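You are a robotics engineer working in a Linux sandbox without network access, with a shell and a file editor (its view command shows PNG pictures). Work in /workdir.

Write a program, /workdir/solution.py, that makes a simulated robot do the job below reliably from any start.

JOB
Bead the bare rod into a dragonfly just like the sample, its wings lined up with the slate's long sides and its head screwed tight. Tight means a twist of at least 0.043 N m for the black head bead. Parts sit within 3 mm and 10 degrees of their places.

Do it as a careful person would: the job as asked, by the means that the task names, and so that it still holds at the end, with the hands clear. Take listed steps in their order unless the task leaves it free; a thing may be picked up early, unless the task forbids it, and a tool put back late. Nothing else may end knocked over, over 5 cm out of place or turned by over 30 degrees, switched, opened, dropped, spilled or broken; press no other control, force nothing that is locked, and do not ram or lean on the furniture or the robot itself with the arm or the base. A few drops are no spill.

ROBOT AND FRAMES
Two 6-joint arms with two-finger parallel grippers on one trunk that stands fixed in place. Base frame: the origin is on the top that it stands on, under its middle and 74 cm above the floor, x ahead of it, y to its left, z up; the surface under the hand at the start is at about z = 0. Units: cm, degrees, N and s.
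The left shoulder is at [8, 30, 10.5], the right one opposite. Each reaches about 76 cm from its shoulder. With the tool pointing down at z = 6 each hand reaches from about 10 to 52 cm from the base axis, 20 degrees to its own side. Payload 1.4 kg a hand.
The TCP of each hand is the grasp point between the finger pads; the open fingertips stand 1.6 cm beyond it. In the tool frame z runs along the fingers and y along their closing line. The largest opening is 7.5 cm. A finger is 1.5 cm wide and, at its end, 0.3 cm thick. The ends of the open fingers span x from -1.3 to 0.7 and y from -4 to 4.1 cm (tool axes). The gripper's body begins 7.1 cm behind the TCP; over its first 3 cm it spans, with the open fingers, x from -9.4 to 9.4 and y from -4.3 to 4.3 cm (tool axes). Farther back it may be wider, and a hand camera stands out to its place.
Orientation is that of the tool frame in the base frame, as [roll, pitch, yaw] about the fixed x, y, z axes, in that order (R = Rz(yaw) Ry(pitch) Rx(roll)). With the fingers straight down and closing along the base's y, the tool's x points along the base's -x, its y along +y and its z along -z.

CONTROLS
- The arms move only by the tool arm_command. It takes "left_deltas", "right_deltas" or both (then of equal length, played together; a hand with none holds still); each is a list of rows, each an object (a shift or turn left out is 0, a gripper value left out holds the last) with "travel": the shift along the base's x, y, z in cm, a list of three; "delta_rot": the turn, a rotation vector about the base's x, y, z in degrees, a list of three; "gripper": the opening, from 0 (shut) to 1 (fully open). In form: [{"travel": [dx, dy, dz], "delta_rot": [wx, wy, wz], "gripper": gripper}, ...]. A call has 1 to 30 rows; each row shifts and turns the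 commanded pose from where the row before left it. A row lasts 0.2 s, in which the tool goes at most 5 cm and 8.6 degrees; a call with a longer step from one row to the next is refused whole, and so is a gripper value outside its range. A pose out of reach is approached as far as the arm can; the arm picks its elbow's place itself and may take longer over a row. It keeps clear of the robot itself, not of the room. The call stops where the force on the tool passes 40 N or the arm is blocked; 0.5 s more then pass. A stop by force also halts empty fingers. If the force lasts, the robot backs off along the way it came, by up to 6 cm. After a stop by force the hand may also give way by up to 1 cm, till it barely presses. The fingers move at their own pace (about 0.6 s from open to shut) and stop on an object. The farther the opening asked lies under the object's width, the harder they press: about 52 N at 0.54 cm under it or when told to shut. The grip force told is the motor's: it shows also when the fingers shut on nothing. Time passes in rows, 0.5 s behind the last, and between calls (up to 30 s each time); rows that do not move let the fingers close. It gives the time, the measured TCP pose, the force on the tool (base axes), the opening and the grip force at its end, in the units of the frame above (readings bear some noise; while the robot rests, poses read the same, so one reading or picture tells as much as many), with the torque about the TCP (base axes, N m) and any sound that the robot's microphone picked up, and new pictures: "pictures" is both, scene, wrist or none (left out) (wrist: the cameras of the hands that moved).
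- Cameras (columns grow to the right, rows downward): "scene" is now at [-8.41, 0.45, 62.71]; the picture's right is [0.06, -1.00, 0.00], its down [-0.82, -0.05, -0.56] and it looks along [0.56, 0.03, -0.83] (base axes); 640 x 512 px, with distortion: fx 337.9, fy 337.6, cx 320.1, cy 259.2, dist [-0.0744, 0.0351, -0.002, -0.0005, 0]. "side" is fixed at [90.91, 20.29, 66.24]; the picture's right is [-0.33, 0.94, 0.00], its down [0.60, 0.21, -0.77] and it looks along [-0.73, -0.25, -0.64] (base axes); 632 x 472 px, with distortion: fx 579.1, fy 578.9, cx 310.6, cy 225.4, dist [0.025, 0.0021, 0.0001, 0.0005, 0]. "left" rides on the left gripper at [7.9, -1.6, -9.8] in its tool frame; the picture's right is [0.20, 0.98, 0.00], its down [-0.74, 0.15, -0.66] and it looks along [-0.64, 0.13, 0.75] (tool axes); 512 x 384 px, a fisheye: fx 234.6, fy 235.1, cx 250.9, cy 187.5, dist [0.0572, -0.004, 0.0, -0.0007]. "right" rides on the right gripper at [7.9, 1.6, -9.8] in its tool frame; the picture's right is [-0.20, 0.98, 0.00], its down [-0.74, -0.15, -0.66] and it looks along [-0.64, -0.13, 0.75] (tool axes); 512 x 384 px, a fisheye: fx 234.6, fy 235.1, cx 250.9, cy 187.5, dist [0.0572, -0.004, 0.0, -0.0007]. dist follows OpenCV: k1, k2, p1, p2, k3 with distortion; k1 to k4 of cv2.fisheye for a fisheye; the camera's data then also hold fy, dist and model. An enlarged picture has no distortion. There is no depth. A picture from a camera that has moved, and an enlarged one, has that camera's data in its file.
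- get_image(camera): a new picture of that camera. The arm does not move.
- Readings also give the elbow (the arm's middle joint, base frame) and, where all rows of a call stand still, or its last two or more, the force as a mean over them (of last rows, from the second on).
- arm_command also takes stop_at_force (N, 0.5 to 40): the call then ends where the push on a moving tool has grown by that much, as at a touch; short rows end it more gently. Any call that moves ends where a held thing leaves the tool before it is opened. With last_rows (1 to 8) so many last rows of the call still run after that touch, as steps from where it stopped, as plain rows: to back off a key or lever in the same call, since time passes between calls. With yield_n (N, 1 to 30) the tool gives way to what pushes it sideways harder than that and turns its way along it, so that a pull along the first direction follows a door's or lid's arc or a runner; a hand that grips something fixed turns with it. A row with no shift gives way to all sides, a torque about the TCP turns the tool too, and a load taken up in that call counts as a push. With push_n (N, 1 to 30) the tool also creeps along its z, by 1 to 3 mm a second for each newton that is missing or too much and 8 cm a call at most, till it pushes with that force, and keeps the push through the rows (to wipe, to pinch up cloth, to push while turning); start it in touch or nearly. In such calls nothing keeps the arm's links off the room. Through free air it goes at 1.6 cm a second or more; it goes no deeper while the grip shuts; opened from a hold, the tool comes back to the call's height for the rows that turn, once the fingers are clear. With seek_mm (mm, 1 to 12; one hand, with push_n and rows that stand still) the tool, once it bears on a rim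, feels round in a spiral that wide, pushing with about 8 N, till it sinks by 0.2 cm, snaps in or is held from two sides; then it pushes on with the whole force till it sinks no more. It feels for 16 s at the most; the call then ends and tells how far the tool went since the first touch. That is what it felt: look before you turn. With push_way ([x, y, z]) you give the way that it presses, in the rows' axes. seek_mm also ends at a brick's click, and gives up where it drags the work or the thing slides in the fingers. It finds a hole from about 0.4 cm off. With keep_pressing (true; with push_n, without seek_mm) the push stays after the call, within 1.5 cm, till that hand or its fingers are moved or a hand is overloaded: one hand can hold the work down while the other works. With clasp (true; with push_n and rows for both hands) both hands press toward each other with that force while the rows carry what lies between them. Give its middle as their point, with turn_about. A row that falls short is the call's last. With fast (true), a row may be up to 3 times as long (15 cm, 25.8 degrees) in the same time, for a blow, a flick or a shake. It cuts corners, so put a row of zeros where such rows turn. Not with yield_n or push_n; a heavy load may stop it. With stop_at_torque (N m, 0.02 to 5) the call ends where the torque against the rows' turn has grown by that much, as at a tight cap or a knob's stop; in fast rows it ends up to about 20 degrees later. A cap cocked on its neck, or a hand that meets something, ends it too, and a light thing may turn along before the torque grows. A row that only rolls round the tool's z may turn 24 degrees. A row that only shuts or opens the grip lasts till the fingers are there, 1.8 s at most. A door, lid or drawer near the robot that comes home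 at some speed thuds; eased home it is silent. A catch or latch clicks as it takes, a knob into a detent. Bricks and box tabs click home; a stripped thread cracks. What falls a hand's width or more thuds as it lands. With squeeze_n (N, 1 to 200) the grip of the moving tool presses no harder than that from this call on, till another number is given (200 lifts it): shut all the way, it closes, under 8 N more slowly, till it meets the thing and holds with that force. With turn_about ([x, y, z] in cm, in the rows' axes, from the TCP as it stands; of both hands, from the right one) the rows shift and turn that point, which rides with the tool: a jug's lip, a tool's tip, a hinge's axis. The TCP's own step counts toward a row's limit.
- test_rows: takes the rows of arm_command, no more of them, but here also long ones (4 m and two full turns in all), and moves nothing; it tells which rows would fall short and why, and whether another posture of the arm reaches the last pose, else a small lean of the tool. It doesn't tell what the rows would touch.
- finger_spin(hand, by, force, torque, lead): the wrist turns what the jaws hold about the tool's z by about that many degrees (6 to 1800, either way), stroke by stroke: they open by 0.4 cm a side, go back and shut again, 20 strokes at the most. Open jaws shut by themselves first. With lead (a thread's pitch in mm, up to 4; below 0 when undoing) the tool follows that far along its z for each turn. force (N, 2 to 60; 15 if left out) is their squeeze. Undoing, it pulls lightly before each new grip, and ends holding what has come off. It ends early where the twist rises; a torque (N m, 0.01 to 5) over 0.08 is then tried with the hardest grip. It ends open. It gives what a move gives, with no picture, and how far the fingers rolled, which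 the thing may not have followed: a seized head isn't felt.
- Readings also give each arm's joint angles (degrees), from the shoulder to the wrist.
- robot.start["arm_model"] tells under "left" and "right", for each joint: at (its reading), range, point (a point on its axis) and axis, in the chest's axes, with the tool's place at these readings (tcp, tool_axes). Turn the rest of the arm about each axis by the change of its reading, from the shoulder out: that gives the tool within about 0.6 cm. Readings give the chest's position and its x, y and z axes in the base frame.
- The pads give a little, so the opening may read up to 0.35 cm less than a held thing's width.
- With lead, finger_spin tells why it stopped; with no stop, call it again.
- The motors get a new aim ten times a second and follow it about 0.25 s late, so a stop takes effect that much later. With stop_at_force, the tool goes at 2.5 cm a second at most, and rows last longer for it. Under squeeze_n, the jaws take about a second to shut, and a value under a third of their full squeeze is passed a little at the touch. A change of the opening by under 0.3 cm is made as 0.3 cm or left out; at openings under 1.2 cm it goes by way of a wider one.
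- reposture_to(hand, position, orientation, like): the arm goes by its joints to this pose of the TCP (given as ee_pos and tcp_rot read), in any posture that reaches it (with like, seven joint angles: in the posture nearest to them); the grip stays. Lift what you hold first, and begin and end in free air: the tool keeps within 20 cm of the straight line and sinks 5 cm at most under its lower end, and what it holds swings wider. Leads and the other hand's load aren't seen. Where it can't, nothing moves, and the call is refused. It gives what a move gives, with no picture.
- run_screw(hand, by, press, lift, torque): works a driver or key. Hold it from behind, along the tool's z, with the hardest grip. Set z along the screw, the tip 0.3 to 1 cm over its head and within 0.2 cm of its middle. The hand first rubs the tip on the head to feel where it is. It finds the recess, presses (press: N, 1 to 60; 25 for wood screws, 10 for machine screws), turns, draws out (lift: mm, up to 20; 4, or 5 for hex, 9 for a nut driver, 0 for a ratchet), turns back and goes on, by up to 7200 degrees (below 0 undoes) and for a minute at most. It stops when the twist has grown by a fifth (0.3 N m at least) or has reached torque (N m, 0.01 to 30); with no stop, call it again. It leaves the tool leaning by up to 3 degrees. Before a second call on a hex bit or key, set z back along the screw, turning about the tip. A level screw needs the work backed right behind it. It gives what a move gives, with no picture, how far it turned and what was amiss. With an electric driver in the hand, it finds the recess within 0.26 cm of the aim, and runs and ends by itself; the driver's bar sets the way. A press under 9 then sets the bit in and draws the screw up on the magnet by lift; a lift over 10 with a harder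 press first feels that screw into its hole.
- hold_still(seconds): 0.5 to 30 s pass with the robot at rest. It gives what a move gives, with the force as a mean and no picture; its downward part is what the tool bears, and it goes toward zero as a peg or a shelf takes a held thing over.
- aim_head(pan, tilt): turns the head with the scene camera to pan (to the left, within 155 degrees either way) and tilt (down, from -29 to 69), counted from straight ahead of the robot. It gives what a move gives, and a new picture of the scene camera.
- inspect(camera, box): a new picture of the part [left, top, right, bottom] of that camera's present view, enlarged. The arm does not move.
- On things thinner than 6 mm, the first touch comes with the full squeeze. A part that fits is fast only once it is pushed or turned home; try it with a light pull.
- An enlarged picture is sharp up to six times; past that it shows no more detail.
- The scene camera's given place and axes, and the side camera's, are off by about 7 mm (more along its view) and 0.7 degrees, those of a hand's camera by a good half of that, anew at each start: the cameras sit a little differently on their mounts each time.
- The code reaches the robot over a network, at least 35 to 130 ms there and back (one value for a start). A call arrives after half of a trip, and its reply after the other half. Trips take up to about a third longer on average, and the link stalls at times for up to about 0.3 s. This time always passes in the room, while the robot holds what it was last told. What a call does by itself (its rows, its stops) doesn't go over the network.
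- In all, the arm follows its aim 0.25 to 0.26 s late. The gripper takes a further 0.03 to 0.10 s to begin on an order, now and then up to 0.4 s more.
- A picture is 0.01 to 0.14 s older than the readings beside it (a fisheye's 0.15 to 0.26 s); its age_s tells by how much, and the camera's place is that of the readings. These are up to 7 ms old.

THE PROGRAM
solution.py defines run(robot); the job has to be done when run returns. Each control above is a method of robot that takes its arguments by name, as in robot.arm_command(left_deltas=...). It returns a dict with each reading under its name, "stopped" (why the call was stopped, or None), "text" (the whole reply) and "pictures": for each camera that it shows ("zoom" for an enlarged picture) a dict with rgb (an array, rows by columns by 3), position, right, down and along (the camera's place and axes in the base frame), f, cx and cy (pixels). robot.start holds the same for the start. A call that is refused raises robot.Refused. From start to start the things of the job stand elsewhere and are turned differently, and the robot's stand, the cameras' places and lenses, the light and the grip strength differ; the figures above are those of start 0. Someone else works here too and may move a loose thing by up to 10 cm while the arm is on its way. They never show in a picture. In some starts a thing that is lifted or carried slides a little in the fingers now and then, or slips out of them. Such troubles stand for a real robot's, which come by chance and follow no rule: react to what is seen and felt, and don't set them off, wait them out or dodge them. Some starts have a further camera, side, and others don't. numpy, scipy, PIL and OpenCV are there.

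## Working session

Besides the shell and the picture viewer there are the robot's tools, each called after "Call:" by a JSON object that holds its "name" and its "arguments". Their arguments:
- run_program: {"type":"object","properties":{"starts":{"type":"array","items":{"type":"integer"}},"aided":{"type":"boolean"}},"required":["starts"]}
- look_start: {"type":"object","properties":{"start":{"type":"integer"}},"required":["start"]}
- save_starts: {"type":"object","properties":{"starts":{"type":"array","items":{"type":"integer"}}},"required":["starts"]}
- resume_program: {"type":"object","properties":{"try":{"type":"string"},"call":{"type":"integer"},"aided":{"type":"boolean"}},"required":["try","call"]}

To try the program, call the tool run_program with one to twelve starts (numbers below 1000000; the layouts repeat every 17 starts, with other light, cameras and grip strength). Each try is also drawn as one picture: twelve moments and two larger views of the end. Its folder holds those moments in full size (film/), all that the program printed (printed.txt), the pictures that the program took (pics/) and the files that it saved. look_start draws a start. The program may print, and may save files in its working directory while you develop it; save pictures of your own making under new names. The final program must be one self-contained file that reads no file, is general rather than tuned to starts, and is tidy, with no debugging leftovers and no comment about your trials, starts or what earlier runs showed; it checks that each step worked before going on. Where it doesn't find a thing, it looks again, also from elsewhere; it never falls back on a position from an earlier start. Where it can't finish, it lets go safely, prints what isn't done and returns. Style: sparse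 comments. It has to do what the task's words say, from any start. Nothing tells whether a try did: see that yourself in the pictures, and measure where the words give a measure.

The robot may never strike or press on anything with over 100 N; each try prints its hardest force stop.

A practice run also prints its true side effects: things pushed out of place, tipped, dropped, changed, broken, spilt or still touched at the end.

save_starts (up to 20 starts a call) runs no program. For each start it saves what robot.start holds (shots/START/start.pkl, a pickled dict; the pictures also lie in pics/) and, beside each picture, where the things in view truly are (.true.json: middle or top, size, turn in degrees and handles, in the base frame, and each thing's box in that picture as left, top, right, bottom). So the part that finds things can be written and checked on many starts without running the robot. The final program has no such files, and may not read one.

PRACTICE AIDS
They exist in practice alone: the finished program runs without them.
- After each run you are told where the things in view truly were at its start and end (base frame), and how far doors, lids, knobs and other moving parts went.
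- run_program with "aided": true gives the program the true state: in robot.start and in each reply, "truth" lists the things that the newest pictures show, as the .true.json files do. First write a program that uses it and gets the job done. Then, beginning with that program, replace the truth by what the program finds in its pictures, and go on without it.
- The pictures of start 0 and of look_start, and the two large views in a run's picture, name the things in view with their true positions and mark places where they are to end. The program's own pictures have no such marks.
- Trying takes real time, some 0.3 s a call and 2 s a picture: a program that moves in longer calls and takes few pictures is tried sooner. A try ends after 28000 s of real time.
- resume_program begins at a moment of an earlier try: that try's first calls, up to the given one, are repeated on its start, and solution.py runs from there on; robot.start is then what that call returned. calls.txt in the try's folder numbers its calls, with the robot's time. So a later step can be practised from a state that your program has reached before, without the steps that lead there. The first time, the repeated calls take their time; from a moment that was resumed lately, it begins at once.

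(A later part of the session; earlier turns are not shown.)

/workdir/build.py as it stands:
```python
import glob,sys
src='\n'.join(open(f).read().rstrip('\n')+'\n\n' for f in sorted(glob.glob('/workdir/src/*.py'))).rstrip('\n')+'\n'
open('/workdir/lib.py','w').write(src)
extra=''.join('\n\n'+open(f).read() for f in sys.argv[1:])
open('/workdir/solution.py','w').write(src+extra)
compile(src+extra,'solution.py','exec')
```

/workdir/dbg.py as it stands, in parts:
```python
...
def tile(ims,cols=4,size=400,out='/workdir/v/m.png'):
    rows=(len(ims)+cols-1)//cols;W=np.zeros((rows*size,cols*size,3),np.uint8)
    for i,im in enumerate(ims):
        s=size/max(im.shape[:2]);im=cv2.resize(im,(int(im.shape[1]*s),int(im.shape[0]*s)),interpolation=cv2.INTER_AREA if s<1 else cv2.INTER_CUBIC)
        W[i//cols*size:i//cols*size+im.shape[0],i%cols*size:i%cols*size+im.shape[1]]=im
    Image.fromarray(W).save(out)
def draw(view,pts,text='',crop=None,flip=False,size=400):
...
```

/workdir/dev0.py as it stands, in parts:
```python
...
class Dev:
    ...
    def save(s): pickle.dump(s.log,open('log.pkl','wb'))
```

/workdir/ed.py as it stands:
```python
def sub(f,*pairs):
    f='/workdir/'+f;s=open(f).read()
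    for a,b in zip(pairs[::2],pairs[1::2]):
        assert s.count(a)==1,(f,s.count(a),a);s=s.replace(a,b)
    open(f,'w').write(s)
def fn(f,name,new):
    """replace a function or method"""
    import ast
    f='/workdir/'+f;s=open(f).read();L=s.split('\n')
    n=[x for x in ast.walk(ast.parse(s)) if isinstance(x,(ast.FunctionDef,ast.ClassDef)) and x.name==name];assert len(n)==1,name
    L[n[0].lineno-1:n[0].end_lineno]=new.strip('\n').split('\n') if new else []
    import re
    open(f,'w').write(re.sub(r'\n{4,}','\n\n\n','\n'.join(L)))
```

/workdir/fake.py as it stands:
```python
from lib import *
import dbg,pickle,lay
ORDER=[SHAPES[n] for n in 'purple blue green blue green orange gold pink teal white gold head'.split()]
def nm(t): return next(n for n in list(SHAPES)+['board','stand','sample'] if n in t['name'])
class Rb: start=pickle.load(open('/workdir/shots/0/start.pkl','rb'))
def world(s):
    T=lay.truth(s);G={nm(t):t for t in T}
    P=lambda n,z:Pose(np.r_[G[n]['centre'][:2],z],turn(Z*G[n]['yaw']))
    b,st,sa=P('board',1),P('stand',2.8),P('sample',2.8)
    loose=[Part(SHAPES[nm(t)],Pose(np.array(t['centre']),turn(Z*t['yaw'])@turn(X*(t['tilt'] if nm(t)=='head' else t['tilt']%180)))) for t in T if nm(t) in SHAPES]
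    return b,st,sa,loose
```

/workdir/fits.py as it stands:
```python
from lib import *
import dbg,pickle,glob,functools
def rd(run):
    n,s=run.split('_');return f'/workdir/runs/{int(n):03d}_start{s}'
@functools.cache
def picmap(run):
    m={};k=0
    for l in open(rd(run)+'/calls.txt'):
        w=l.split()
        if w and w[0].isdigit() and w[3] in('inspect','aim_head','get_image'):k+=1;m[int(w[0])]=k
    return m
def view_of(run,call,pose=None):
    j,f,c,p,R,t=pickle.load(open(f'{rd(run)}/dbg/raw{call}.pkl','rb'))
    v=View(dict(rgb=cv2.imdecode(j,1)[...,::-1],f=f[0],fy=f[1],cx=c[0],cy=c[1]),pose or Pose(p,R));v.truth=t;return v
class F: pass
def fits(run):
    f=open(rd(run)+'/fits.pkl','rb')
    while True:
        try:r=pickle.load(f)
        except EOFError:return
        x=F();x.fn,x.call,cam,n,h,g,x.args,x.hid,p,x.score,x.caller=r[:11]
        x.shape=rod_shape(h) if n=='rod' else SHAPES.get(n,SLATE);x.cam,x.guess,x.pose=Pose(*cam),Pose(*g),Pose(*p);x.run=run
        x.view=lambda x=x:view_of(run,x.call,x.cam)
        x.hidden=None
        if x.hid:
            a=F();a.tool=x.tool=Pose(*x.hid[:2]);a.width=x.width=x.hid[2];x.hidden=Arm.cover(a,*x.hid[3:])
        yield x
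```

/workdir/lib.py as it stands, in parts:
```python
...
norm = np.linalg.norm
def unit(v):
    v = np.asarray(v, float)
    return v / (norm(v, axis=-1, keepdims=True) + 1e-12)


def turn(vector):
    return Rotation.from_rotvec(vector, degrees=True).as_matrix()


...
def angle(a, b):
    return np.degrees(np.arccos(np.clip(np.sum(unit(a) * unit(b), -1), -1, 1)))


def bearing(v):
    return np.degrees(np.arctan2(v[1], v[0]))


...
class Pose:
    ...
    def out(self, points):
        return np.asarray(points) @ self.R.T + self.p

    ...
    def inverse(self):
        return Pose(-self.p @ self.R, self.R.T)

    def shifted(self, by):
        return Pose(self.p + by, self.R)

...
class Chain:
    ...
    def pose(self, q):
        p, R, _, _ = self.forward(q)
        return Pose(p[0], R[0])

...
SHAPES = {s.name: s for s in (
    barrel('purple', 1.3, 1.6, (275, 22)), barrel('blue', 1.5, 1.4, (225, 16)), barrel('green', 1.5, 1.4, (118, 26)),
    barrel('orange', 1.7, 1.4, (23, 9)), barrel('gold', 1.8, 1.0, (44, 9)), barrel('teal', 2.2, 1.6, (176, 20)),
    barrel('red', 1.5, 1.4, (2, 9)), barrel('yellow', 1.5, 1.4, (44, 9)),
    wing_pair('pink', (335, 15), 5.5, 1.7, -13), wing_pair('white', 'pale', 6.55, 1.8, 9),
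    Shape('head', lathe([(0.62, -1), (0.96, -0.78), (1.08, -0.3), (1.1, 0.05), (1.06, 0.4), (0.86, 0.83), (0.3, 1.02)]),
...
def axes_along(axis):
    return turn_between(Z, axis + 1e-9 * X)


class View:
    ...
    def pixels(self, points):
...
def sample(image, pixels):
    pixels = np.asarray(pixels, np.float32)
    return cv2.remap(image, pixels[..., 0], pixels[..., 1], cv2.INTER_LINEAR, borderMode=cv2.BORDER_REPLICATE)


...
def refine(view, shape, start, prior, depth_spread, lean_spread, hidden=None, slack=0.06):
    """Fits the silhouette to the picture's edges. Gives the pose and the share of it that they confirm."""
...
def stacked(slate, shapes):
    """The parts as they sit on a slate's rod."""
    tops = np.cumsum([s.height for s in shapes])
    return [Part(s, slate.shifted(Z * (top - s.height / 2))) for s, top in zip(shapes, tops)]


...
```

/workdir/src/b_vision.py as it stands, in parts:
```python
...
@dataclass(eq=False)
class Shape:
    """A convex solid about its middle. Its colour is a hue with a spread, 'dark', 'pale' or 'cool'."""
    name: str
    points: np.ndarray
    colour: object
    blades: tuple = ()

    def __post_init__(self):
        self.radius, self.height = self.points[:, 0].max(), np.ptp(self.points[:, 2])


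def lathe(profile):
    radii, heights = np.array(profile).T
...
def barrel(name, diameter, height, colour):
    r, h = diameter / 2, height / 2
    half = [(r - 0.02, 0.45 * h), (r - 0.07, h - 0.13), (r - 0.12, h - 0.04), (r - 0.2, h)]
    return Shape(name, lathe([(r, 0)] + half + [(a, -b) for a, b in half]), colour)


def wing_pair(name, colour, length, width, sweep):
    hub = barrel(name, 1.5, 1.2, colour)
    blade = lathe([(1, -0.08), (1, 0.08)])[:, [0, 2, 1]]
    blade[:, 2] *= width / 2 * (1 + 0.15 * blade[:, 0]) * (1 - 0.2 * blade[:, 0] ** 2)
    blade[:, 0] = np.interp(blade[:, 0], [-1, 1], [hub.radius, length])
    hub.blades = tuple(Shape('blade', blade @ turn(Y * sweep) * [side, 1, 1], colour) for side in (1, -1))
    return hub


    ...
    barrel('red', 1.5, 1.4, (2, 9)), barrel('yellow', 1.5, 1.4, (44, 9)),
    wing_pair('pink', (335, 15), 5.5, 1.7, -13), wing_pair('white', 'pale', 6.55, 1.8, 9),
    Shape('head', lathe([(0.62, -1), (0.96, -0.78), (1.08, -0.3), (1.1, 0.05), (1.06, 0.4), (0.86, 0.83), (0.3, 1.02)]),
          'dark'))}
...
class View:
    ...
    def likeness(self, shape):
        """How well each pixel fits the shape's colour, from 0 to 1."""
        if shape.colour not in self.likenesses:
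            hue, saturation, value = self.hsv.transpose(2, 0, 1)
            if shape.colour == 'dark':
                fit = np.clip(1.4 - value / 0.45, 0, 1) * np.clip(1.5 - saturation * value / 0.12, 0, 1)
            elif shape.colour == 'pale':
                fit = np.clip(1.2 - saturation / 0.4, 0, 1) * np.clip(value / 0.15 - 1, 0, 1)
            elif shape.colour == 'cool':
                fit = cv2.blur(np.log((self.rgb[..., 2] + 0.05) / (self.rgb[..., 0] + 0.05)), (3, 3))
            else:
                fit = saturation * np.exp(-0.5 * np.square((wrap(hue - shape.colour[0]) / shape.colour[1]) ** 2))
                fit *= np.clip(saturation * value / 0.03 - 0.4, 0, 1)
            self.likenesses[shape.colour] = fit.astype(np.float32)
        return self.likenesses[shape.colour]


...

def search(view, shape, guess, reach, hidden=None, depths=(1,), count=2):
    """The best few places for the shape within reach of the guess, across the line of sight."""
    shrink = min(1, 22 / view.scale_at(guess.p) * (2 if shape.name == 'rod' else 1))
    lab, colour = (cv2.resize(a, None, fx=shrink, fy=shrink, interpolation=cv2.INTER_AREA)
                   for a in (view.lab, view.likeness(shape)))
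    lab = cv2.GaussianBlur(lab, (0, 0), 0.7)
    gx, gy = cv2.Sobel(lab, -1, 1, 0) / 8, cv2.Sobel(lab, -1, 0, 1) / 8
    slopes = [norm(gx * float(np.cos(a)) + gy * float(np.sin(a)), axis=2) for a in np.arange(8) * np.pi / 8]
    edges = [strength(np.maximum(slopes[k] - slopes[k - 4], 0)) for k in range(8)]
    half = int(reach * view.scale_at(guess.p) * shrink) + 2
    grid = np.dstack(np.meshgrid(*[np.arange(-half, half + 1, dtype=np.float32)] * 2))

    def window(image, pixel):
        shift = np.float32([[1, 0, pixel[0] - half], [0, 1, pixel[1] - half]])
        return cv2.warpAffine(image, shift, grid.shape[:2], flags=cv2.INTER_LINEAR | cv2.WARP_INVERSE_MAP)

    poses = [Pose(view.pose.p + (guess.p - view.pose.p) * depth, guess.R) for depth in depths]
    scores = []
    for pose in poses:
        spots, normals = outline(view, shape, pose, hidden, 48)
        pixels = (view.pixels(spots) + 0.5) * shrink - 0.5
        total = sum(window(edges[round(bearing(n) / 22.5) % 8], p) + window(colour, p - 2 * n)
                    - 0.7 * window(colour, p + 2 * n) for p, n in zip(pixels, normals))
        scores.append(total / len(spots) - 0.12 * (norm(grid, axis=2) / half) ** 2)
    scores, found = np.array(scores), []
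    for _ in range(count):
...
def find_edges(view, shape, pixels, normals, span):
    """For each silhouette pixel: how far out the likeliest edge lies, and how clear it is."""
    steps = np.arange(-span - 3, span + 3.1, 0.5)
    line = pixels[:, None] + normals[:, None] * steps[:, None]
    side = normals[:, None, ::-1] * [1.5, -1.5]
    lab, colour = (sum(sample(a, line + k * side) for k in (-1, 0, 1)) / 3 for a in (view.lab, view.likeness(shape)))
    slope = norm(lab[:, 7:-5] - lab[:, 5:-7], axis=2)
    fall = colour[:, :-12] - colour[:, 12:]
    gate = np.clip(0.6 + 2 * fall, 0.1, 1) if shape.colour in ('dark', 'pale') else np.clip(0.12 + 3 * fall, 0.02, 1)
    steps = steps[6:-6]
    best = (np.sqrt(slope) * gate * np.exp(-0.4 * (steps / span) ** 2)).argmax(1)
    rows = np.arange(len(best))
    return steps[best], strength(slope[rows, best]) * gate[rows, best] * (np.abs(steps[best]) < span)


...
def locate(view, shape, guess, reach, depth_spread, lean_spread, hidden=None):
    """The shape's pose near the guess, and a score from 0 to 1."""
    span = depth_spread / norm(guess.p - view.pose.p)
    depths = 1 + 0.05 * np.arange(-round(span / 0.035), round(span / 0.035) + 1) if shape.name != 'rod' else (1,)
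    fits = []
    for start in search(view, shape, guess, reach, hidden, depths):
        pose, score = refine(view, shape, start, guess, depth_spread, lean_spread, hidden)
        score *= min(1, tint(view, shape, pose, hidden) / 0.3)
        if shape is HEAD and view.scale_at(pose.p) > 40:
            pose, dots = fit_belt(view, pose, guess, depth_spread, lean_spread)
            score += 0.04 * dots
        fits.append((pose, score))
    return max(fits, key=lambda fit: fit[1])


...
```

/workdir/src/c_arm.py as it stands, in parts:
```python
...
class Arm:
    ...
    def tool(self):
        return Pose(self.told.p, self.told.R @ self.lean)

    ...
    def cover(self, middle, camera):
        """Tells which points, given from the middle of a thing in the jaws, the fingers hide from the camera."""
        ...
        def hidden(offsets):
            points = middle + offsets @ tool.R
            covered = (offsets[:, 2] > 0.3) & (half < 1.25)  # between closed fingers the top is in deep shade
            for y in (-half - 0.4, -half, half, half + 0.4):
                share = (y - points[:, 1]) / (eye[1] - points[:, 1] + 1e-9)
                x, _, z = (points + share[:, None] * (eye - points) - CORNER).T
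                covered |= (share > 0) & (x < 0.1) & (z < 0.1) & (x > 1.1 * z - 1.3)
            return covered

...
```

View /workdir/v/m.png

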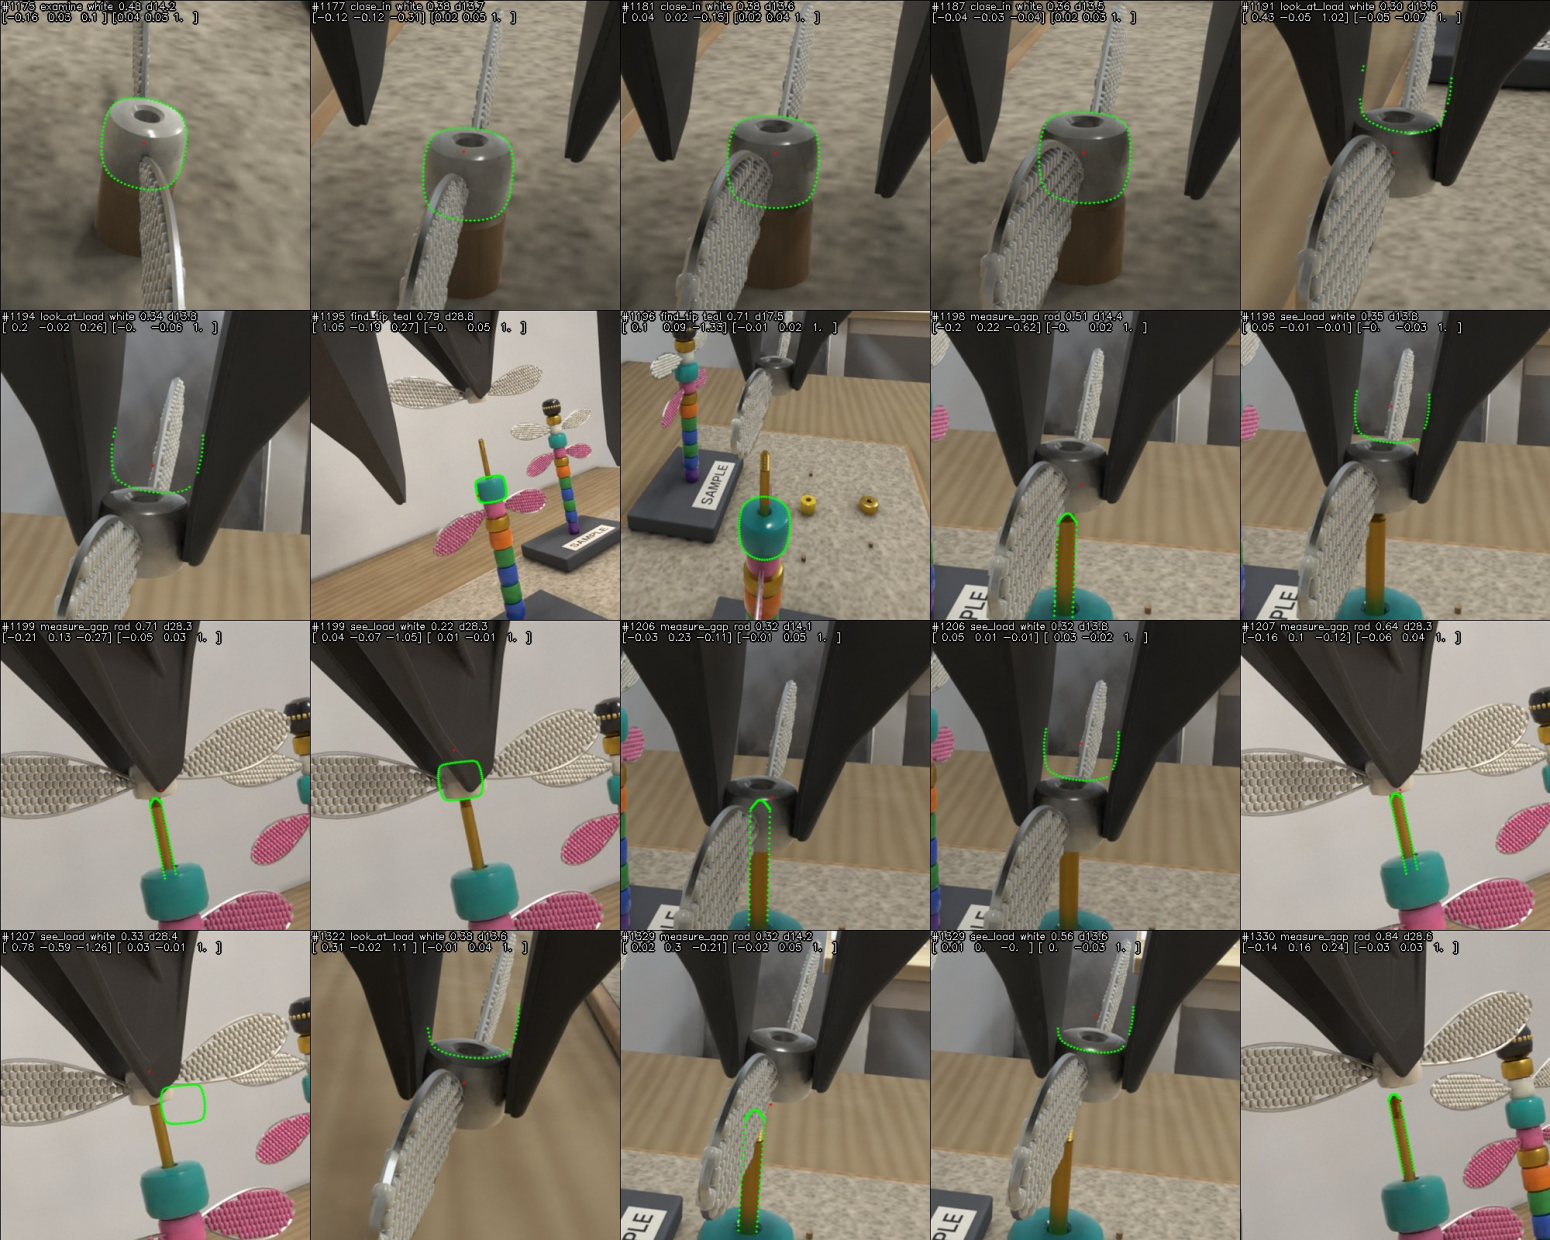

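```bash
cd /workdir && rm -f v/m.png && cat > t13.py <<'E'
from fits import *
from PIL import Image
run='17_12';F=list(fits(run))
f=[x for x in F if x.call==1195][0];v=f.view();print(v.size,v.f,[(t['name'],t['size']) for t in v.truth if 'wing' in t['name']]);teal=f.pose
up=unit([-.05,.03,1]);ims=[]
for name,dz,yaw in(('pink',-1.4,5),('white',0,1)):
    R=axes_along(up)@turn(Z*yaw)
    p=teal.p+up*dz
    if name=='white':
        px=np.array([474-310,396-310])/310*v.size
        if v.pose.R[2,1]>0:px=v.size-px
        ray=unit(v.pose.R@np.r_[(px-v.centre)/v.f,1]);p=v.pose.p+ray*norm((teal.p+up*7-v.pose.p)[:2])/norm(ray[:2])
    P=Pose(p,R);s=100
    g=np.dstack(np.meshgrid(np.arange(-7.5,7.5,1/s),np.arange(2.5,-2.5,-1/s),0))[...,[0,2,1]]
    im=(sample(v.rgb,v.pixels(P.out(g)))*255).astype(np.uint8).copy()
    for sh in(SHAPES[name],*SHAPES[name].blades):
        h=cv2.convexHull(((sh.points[:,[0,2]]*[1,-1]+[7.5,2.5])*s).astype(np.int32));cv2.polylines(im,[h],True,(0,255,0),1)
    ims.append(im)
Image.fromarray(np.vstack(ims)).save('v/m.png')
E
python t13.py
```

```text
[512 512] [633. 633.] [('pink wing pair', [10.8, 1.5, 2.3]), ('white wing pair', [12.9, 1.5, 2.2])]
```

View /workdir/v/m.png

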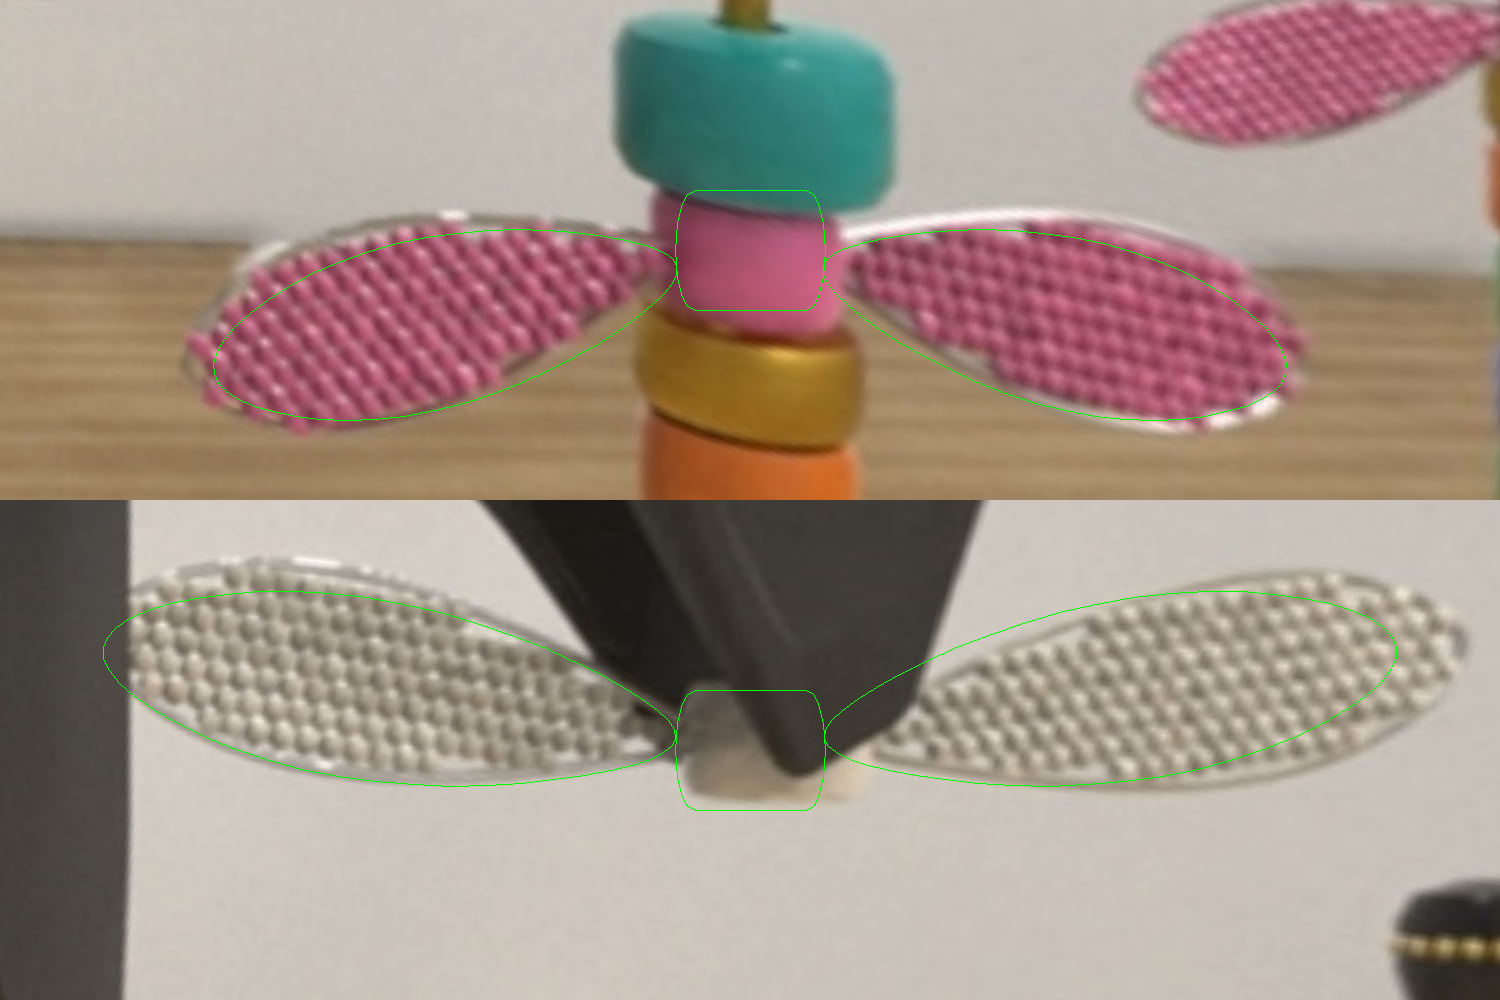

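```bash
cd /workdir && rm -f v/m.png && python - <<'E'
from ed import *
f='src/b_vision.py'
fn(f,'Shape','''
class Shape:
    """A convex solid about its middle. Its colour is a hue with a spread, 'dark', 'pale', 'beaded' or 'cool'."""
    name: str
    points: np.ndarray
    colour: object
    blades: tuple = ()

    def __post_init__(self):
        self.radius, self.height = self.points[:, 0].max(), np.ptp(self.points[:, 2])
        self.whole = self  # of wings, the shape whose silhouette takes in the blades as well as the hub
''')
fn(f,'wing_pair','''
def wing_pair(name, colour, blade_colour, spans, tops, bottoms):
    blade = np.array([(x, y, z) for edge in (tops, bottoms) for x, z in zip(spans, edge) for y in (-0.08, 0.08)])
    hub = barrel(name, 1.5, 1.2, colour)
    hub.blades = tuple(Shape('blade', blade * [side, 1, 1], colour) for side in (1, -1))
    hub.whole = Shape(name, hub.points, blade_colour, hub.blades)
    return hub
''')
sub(f,"""    wing_pair('pink', (335, 15), 5.5, 1.7, -13), wing_pair('white', 'pale', 6.55, 1.8, 9),
""","""    wing_pair('pink', (335, 15), (335, 15), (0.75, 1.8, 2.6, 3.4, 4.1, 4.75, 5.2, 5.35),
              (0.12, 0.27, 0.34, 0.31, 0.15, -0.16, -0.6, -0.9), (-0.17, -0.85, -1.3, -1.58, -1.68, -1.6, -1.38, -1.15)),
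    wing_pair('white', 'pale', 'beaded', (0.75, 1.7, 2.6, 3.5, 4.4, 5.2, 5.8, 6.25, 6.43),
              (0.13, 0.66, 1.08, 1.39, 1.57, 1.58, 1.44, 1.2, 1), (-0.17, -0.32, -0.42, -0.42, -0.31, -0.07, 0.22, 0.55, 0.8)),
""",
"""            elif shape.colour == 'cool':
""","""            elif shape.colour == 'beaded':
                disc, shade = cv2.getStructuringElement(cv2.MORPH_ELLIPSE, (11, 11)), np.log(value + 0.1)
                grain = cv2.morphologyEx(shade, cv2.MORPH_CLOSE, disc) - cv2.morphologyEx(shade, cv2.MORPH_OPEN, disc)
                fit = np.clip(cv2.morphologyEx(grain, cv2.MORPH_CLOSE, disc) / 0.3, 0, 1) * np.clip(2 - saturation / 0.2, 0, 1)
            elif shape.colour == 'cool':
""","if shape.colour in ('dark', 'pale') else np.clip(0.12","if shape.colour in ('dark', 'pale', 'beaded') else np.clip(0.12")
fn(f,'outline','''
def rim(view, solid, pose, count):
    """Points on a convex solid's silhouette, with their outward normals in the picture."""
    points = pose.out(solid.points)
    pixels = view.pixels(points)
    hull = cv2.convexHull(pixels.astype(np.float32), returnPoints=False)[:, 0]
    hull = np.r_[hull, hull[0]]
    sides = np.diff(pixels[hull], axis=0)
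    lengths = norm(sides, axis=1)
    if solid.name == 'rod':
        low = solid.points[hull, 2] < -0.3
        lengths = lengths * np.where(low[1:] & low[:-1], 0, np.where(low[1:] | low[:-1], 1, 1 + 1.5 * solid.height))
    ends = np.r_[0, np.cumsum(lengths + 1e-9)]
    where = np.interp((np.arange(count) + 0.5) / count * ends[-1], ends, np.arange(len(hull)))
    i, share = where.astype(int), where[:, None] % 1
    return points[hull[i]] * (1 - share) + points[hull[i + 1]] * share, unit(sides[i, ::-1] * [1, -1])


def outline(view, shape, pose, hidden=None, count=72):
    """The part of the shape's silhouette that is in sight."""
    rims = [rim(view, solid, pose, count) for solid in (shape, *shape.blades * (shape.whole is shape))]
    spots, normals = map(np.vstack, zip(*rims))
    pixels = view.pixels(spots)
    seen = np.all((pixels > 2) & (pixels < view.size - 3), axis=1)
    if len(rims) > 1:
        beyond = pixels @ normals.T - np.sum(pixels * normals, 1)
        seen &= beyond.reshape(len(spots), len(rims), count).max(2).min(1) > -0.5
    if hidden:
        seen &= ~hidden(spots - pose.p)
    return (spots[seen], normals[seen]) if seen.sum() > 12 else (spots, normals)
''')
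sub('src/c_arm.py',"covered = (offsets[:, 2] > 0.3) & (half < 1.25)  #","covered = (offsets[:, 2] > 0.3) & (norm(offsets, axis=1) < 1.4) & (half < 1.25)  #")
E
python build.py && cat > t14.py <<'E'
from fits import *
import sys
rng=np.random.default_rng(0);ims=[];own=sys.argv[1]=='own'
for run in ('17_12','17_13'):
    A=list(fits(run));last=None;k=0
    for f in A:
        if f.caller=='close_in' and f.shape.blades: held=f.tool.inverse()@f.pose;held.p[1]=0
        if f.shape.name=='rod':rod=f
        if f.caller!='see_load' or not f.shape.blades or rod.call!=f.call or (f.args[0]==.5)!=own:continue
        v=f.view();t=[t for t in v.truth if f.shape.name in t['name']][0];key=tuple(t['centre'])
        if key==last or t['tilt']>14:continue
        last=key;k+=1
        if k%int(sys.argv[2]):continue
        g=f.tool@held;a=F();a.tool=f.tool;a.width=f.width;hid=Arm.cover(a,held.p,v.pose.p)
        st=[t for t in v.truth if 'stand' in t['name']][0]
        true=rod.pose.p+np.array(t['centre'])+Z*(.55 if f.shape.name=='pink' else -.5)-[*st['centre'][:2],18]
        if not own:g=Pose(true,g.R)
        g=g.shifted(v.pose.R[:,:2]@rng.uniform(-.3,.3,2)*(1 if own else 2))
        p,s=locate(v,f.shape.whole,g,.8 if own else 1.3,.15,5,hid)
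        ims.append(dbg.draw(v,[v.pixels(outline(v,f.shape.whole,p,hid)[0]),v.pixels(g.p)],f'{f.call} {s:.2f} {(p.p-true)@v.pose.R}\nt{angle(p.R[:,2],Z):.0f}/{t["tilt"]} y{bearing(p.R[:,0]):.0f}/{t["yaw"]}',flip=v.pose.R[2,1]>0,size=300))
print(len(ims));dbg.tile(ims[:15],5,300)
E
python t14.py other 3
```

```text
14
```

View /workdir/v/m.png

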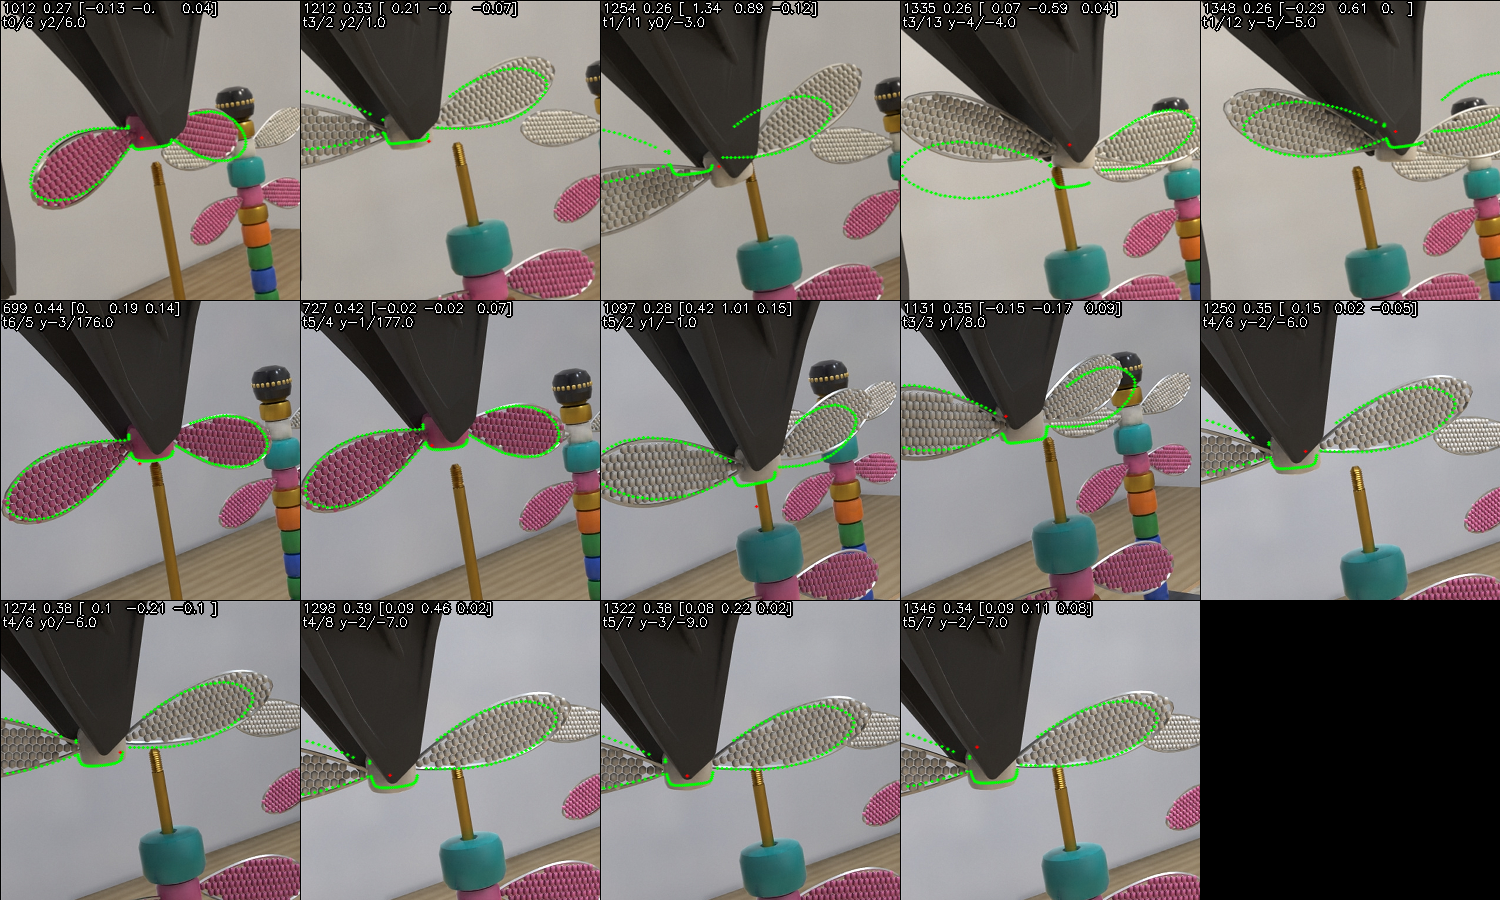

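```bash
cd /workdir && rm -f v/m.png && cat > t15.py <<'E'
from fits import *
from fake import ORDER
ims=[];res={}
for run in ('17_12','17_13'):
    n=0
    for f in fits(run):
        if f.caller!='is_threaded':continue
        n+=1
        if n<4 or n>9:continue
        v=f.view();S=stacked(Pose(0*Z,np.eye(3)),ORDER[:n]);P=[];g=f.pose;hs=[]
        for k in range(n-1,-1,-1):
            if P:g=g.shifted(g.R[:,2]*(S[k].pose.p[2]-S[k+1].pose.p[2]))
            px=v.pixels(g.p)
            if px.min()<35 or px.max()>477:break
            hid=lambda o,R=g.R,h=S[k].shape.height:np.abs(o@R[:,2])>h/2-.12
            p,s=refine(v,S[k].shape,g,g,3,2,hid);P.append((S[k].shape.name,p,s));hs.append(S[k].pose.p[2])
            g=Pose(v.pose.p+unit(p.p-v.pose.p)*norm(g.p-v.pose.p),g.R)
        d=np.array([norm(np.cross(p.p-v.pose.p,f.pose.R[:,2])) for _,p,_ in P])
        print(run,f.call,' '.join(f'{a[0]}:{x:.1f}' for a,x in zip(P,d)))
        if n in(6,9):ims.append(dbg.draw(v,[v.pixels(outline(v,SHAPES[a],p)[0]) for a,p,_ in P],flip=True,size=700))
dbg.tile(ims[:2],2,700)
E
python t15.py
```

```text
17_12 566 blue:26.6 green:26.7 blue:26.6 purple:26.7
17_12 641 green:26.5 blue:26.7 green:26.6 blue:26.7 purple:26.6
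17_12 698 orange:26.3 green:26.5 blue:26.5 green:27.1 blue:27.0
17_12 972 gold:26.4 orange:26.6 green:26.7 blue:26.7 green:26.7
17_12 1033 pink:27.9 gold:28.4 orange:28.0 green:27.6 blue:28.3 green:28.5
17_12 1172 teal:26.3 pink:27.0 gold:26.7 orange:26.6 green:26.4
17_13 425 blue:26.6 green:26.7 blue:26.7 purple:26.3
17_13 510 green:24.9 blue:25.1 green:24.9 blue:25.0 purple:24.9
17_13 562 orange:26.0 green:26.0 blue:26.5 green:26.5 blue:26.6
17_13 666 gold:25.2 orange:25.3 green:25.4 blue:25.6 green:25.6
17_13 742 pink:26.6 gold:27.1 orange:26.9 green:26.8 blue:27.3
17_13 1052 teal:26.2 pink:26.2 gold:27.1 orange:26.2 green:26.1
```

View /workdir/v/m.png

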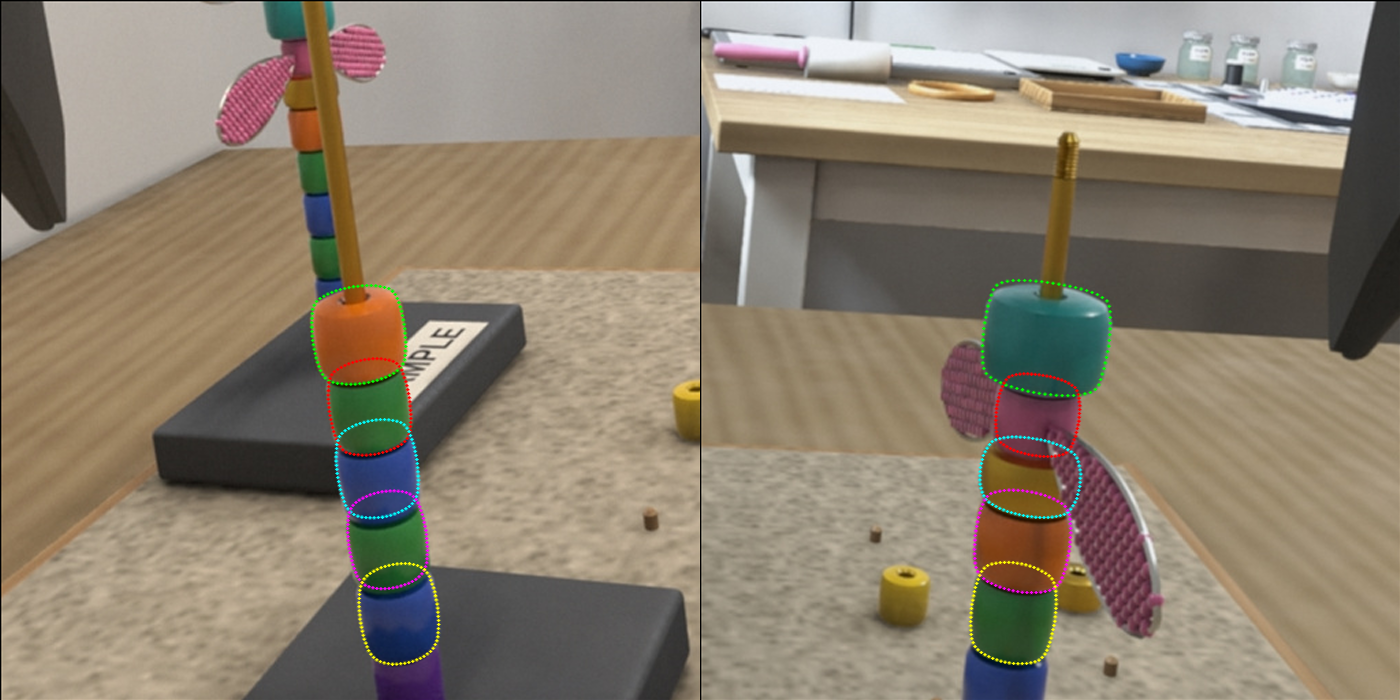

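```bash
cd /workdir && rm -f v/m.png && python - <<'E'
from ed import *
f='src/b_vision.py'
sub(f,"half = [(r - 0.02, 0.45 * h), (r - 0.07, h - 0.13), (r - 0.12, h - 0.04), (r - 0.2, h)]","half = [(0.975 * r, 0.45 * h), (0.91 * r, 0.81 * h), (0.84 * r, 0.94 * h), (0.72 * r, h)]")
sub(f,'''def search(view, shape, guess, reach, hidden=None, depths=(1,), count=2):
    """The best few places for the shape within reach of the guess, across the line of sight."""
''','''def search(view, shape, guess, reach, hidden=None, depths=(1,), pitches=(0,), count=2):
    """The best few places for the shape within reach of the guess, across the line of sight."""
''',"""    poses = [Pose(view.pose.p + (guess.p - view.pose.p) * depth, guess.R) for depth in depths]
""","""    poses = [Pose(view.pose.p + (guess.p - view.pose.p) * depth, guess.R @ turn(Y * pitch))
             for depth in depths for pitch in pitches]
""","""    fits = []
    for start in search(view, shape, guess, reach, hidden, depths):
""","""    pitches = np.linspace(-1.5, 1.5, 7) * lean_spread if shape.blades and shape.whole is shape else (0,)
    fits = []
    for start in search(view, shape, guess, reach, hidden, depths, pitches):
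""")
sub('t14.py',"p,s=locate(v,f.shape.whole,g,.8 if own else 1.3,.15,5,hid)","""p,s=locate(v,f.shape.whole,g,.8 if own else 1.3,.2 if own else 1.2,8,hid)
        if not own and f.shape.name=='white':
            gt=rod.pose.shifted(-rod.pose.R[:,2]*3.6);tl,_=locate(v,SHAPES['teal'],gt,1,1.5,3);print(f.call,[round(norm((x.p-v.pose.p)[:2]),1) for x in(g,p,tl)],end='; ')""")
E
python build.py && python t14.py other 3
```

```text
1212 [np.float64(27.2), np.float64(26.7), np.float64(27.8)]; 1254 [np.float64(27.9), np.float64(29.3), np.float64(28.0)]; 1335 [np.float64(29.2), np.float64(27.7), np.float64(28.6)]; 1348 [np.float64(29.8), np.float64(29.1), np.float64(28.5)]; 1097 [np.float64(27.0), np.float64(27.2), np.float64(26.6)]; 1131 [np.float64(26.4), np.float64(27.0), np.float64(26.6)]; 1250 [np.float64(25.8), np.float64(24.9), np.float64(26.8)]; 1274 [np.float64(26.2), np.float64(25.8), np.float64(26.8)]; 1298 [np.float64(25.4), np.float64(23.6), np.float64(26.8)]; 1322 [np.float64(25.6), np.float64(24.2), np.float64(26.8)]; 1346 [np.float64(25.7), np.float64(24.3), np.float64(26.8)]; 14
```

View /workdir/v/m.png

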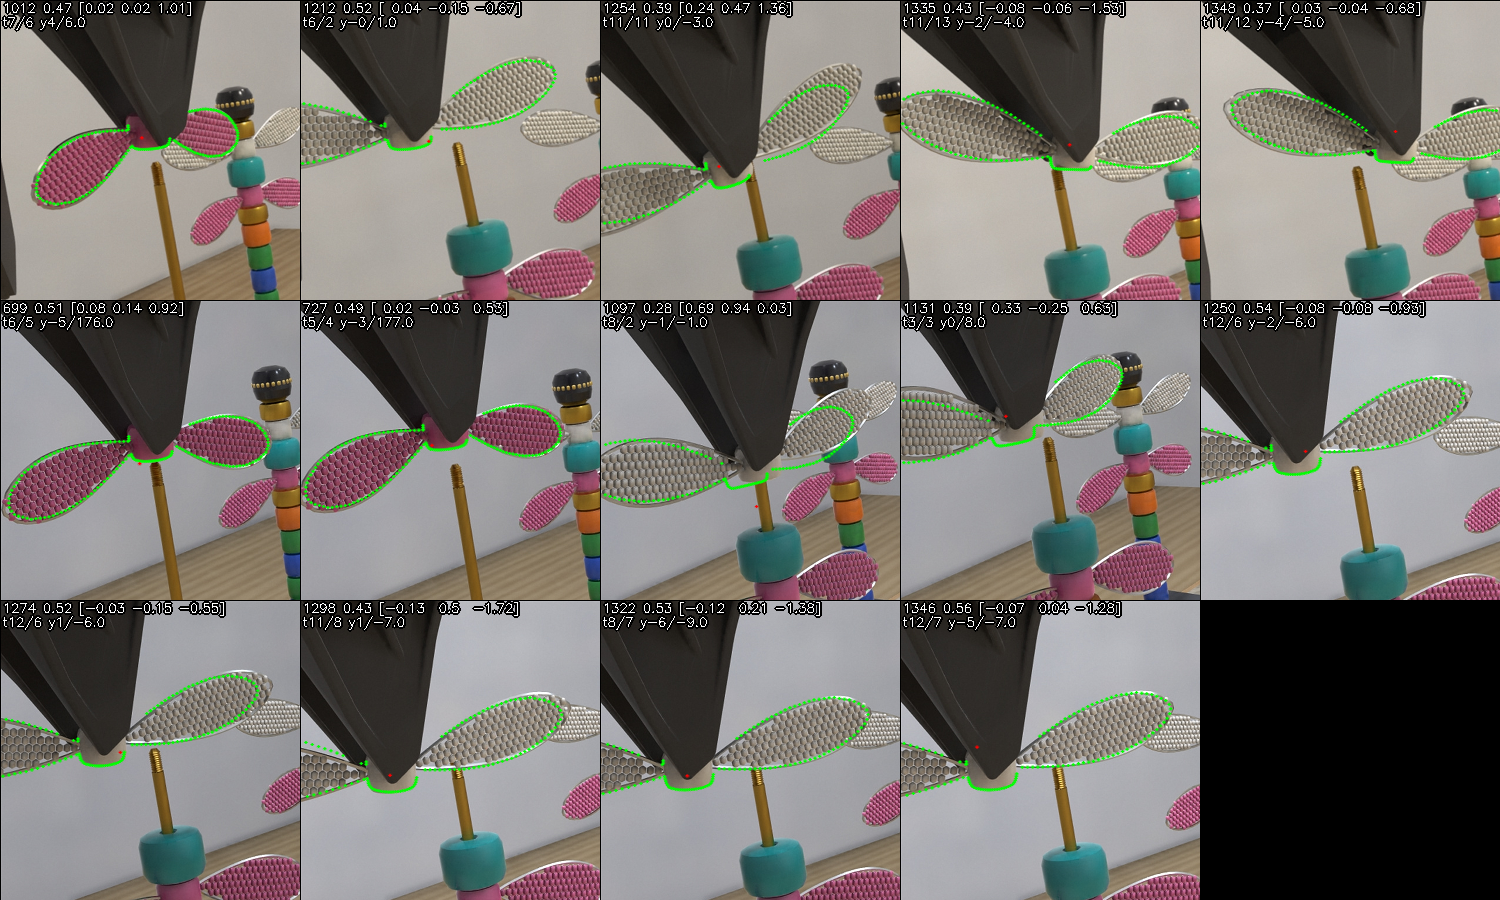

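```bash
cd /workdir && cat exp/e5.py | cut -c1-220; for r in 005 006 007 010 011 012 013; do echo $r $(wc -l < runs/${r}_start0/printed.txt) $(grep -c "lim" runs/${r}_start0/solution.py); done
```

```text
def run(robot):
    L,R=Arm(robot,'left'),Arm(robot,'right')
    for a in(L,R): a.calibrate()
    tip=np.array([37.5,5.5,18])
    L.glide(L.tool.shifted([-12,0,8]))
    go(L,at(tip-12*heading(-50)+Z*3,attitude(-50,70)),opening=7.5)
    sh=SHAPES['head'];held=pick(R,sh,[49.8,-7.9,2],27,35,8,.4);tr(robot,'black','right')
    A=attitude(75,35);mouth=held.out([0,0,-sh.height/2])
    R.glide(R.tool.shifted(Z*16),3);go(R,at(tip+Z*2,A,mouth))
    tips={'left':tip.copy(),'right':tip.copy()}
    measure(R,L,sh,held,tips,3);tr(robot,'black,stand','left')
    for k in range(3):
        g=at(tips['right']+Z*.35,A,mouth);print('settle',R.settle(g,.06,.15,point=mouth),R.tool.out(mouth)-g.out(mouth))
        off=measure(R,L,sh,held,tips,1);tr(robot,'black,stand','left')
        if norm(off[:2])<.1:break
    def show(tag):
        print(tag,R.tool.out(mouth)-tips['right'],f'az {bearing(R.tool.R[:,2]):.1f}',R.torque[2],R.width,str(R.stopped or '')[:100],end='');tr(robot,'black,stand','left')
    J=R.jacobian(R.tool.out(mouth))
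    d=np.zeros(6);d[1]=-(off[2]+.3)/J[2,1];R.nudge(d);show('down');L.look(tips['left'])
    R.nudge(np.eye(6)[1]*.3);show('down');L.look(tips['left'])
    def arc(a0,a1,c,dz=0,**kw):
        n=int(abs(a1-a0)/5)+1
        q,ok=R.solve([at(c+Z*dz*s,attitude(a0+(a1-a0)*s,35),mouth) for s in np.linspace(0,1,n+1)[1:]],R.q);R.follow(q,**kw)
    arc(75,40,R.tool.out(mouth),-.05);show('first');c=R.tool.out(held.p);R.grip(4,8)
    GP=CORNER+(Z*.55+X*.2)@attitude(0,35)
    def see(c):
        v=R.look(c);return locate(v,sh,Pose(c,np.eye(3)),1,.6,3)[0]
    azs=np.array([5,30,55,82.]);cs=[]
    for a in azs:
        R.glide(at(c,attitude(a,35),GP));p=see(c);c=p.p;cs.append(c);print('centre',a,c,p.R[:,2])
    cs=np.array(cs)
    def sweep(a0,a1,point,**kw):
        A=np.linspace(a0,a1,16)[1:]
        q,ok=R.solve([at([np.interp(a,azs,cs[:,i]) for i in range(3)],attitude(a,35),point) for a in A],R.q);R.follow(q,**kw)
    lim=[.04,.04,.04,.07,.07,.1,.1,.2,1,1,1,1];sq=4
    for k in range(50):
        p=see(cs[-1]);cs+=p.p-cs[-1];R.settle(at(p.p,attitude(82,35),GP),.1,.2,point=GP);pt=R.tool.into(p.p);pt[1]=0
        R.grip(0,sq)
        if R.width<1:break
        sweep(82,5,pt,stop_at_torque=lim[0]);st=R.stopped
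        T={x['name'][:5]:x for x in truth(robot,'black,stand',('left',))};y=T['black']['yaw']-T['slate']['yaw']
        print(k,lim[0],sq,R.heard,p.p,f"ph {bearing(p.R[:,0])%(360/22):.1f} az {bearing(R.tool.R[:,2]):.0f}",R.torque[2],R.width,T['black']['centre'],y,T['slate']['yaw'],str(st or '')[:90])
        if st or len(lim)<12 or k>36 or (k and abs(wrap(y-y0))<50):lim.pop(0)
        y0=y
        if len(lim)<4:sq*=2
        R.grip(3.6,8)
        if not lim:break
        sweep(bearing(R.tool.R[:,2]),82,GP)
    R.grip(4)
    R.glide(R.tool.shifted(Z*4))
005 40 0
006 30 0
007 11 0
010 52 0
011 48 0
012 32 5
013 73 6
```

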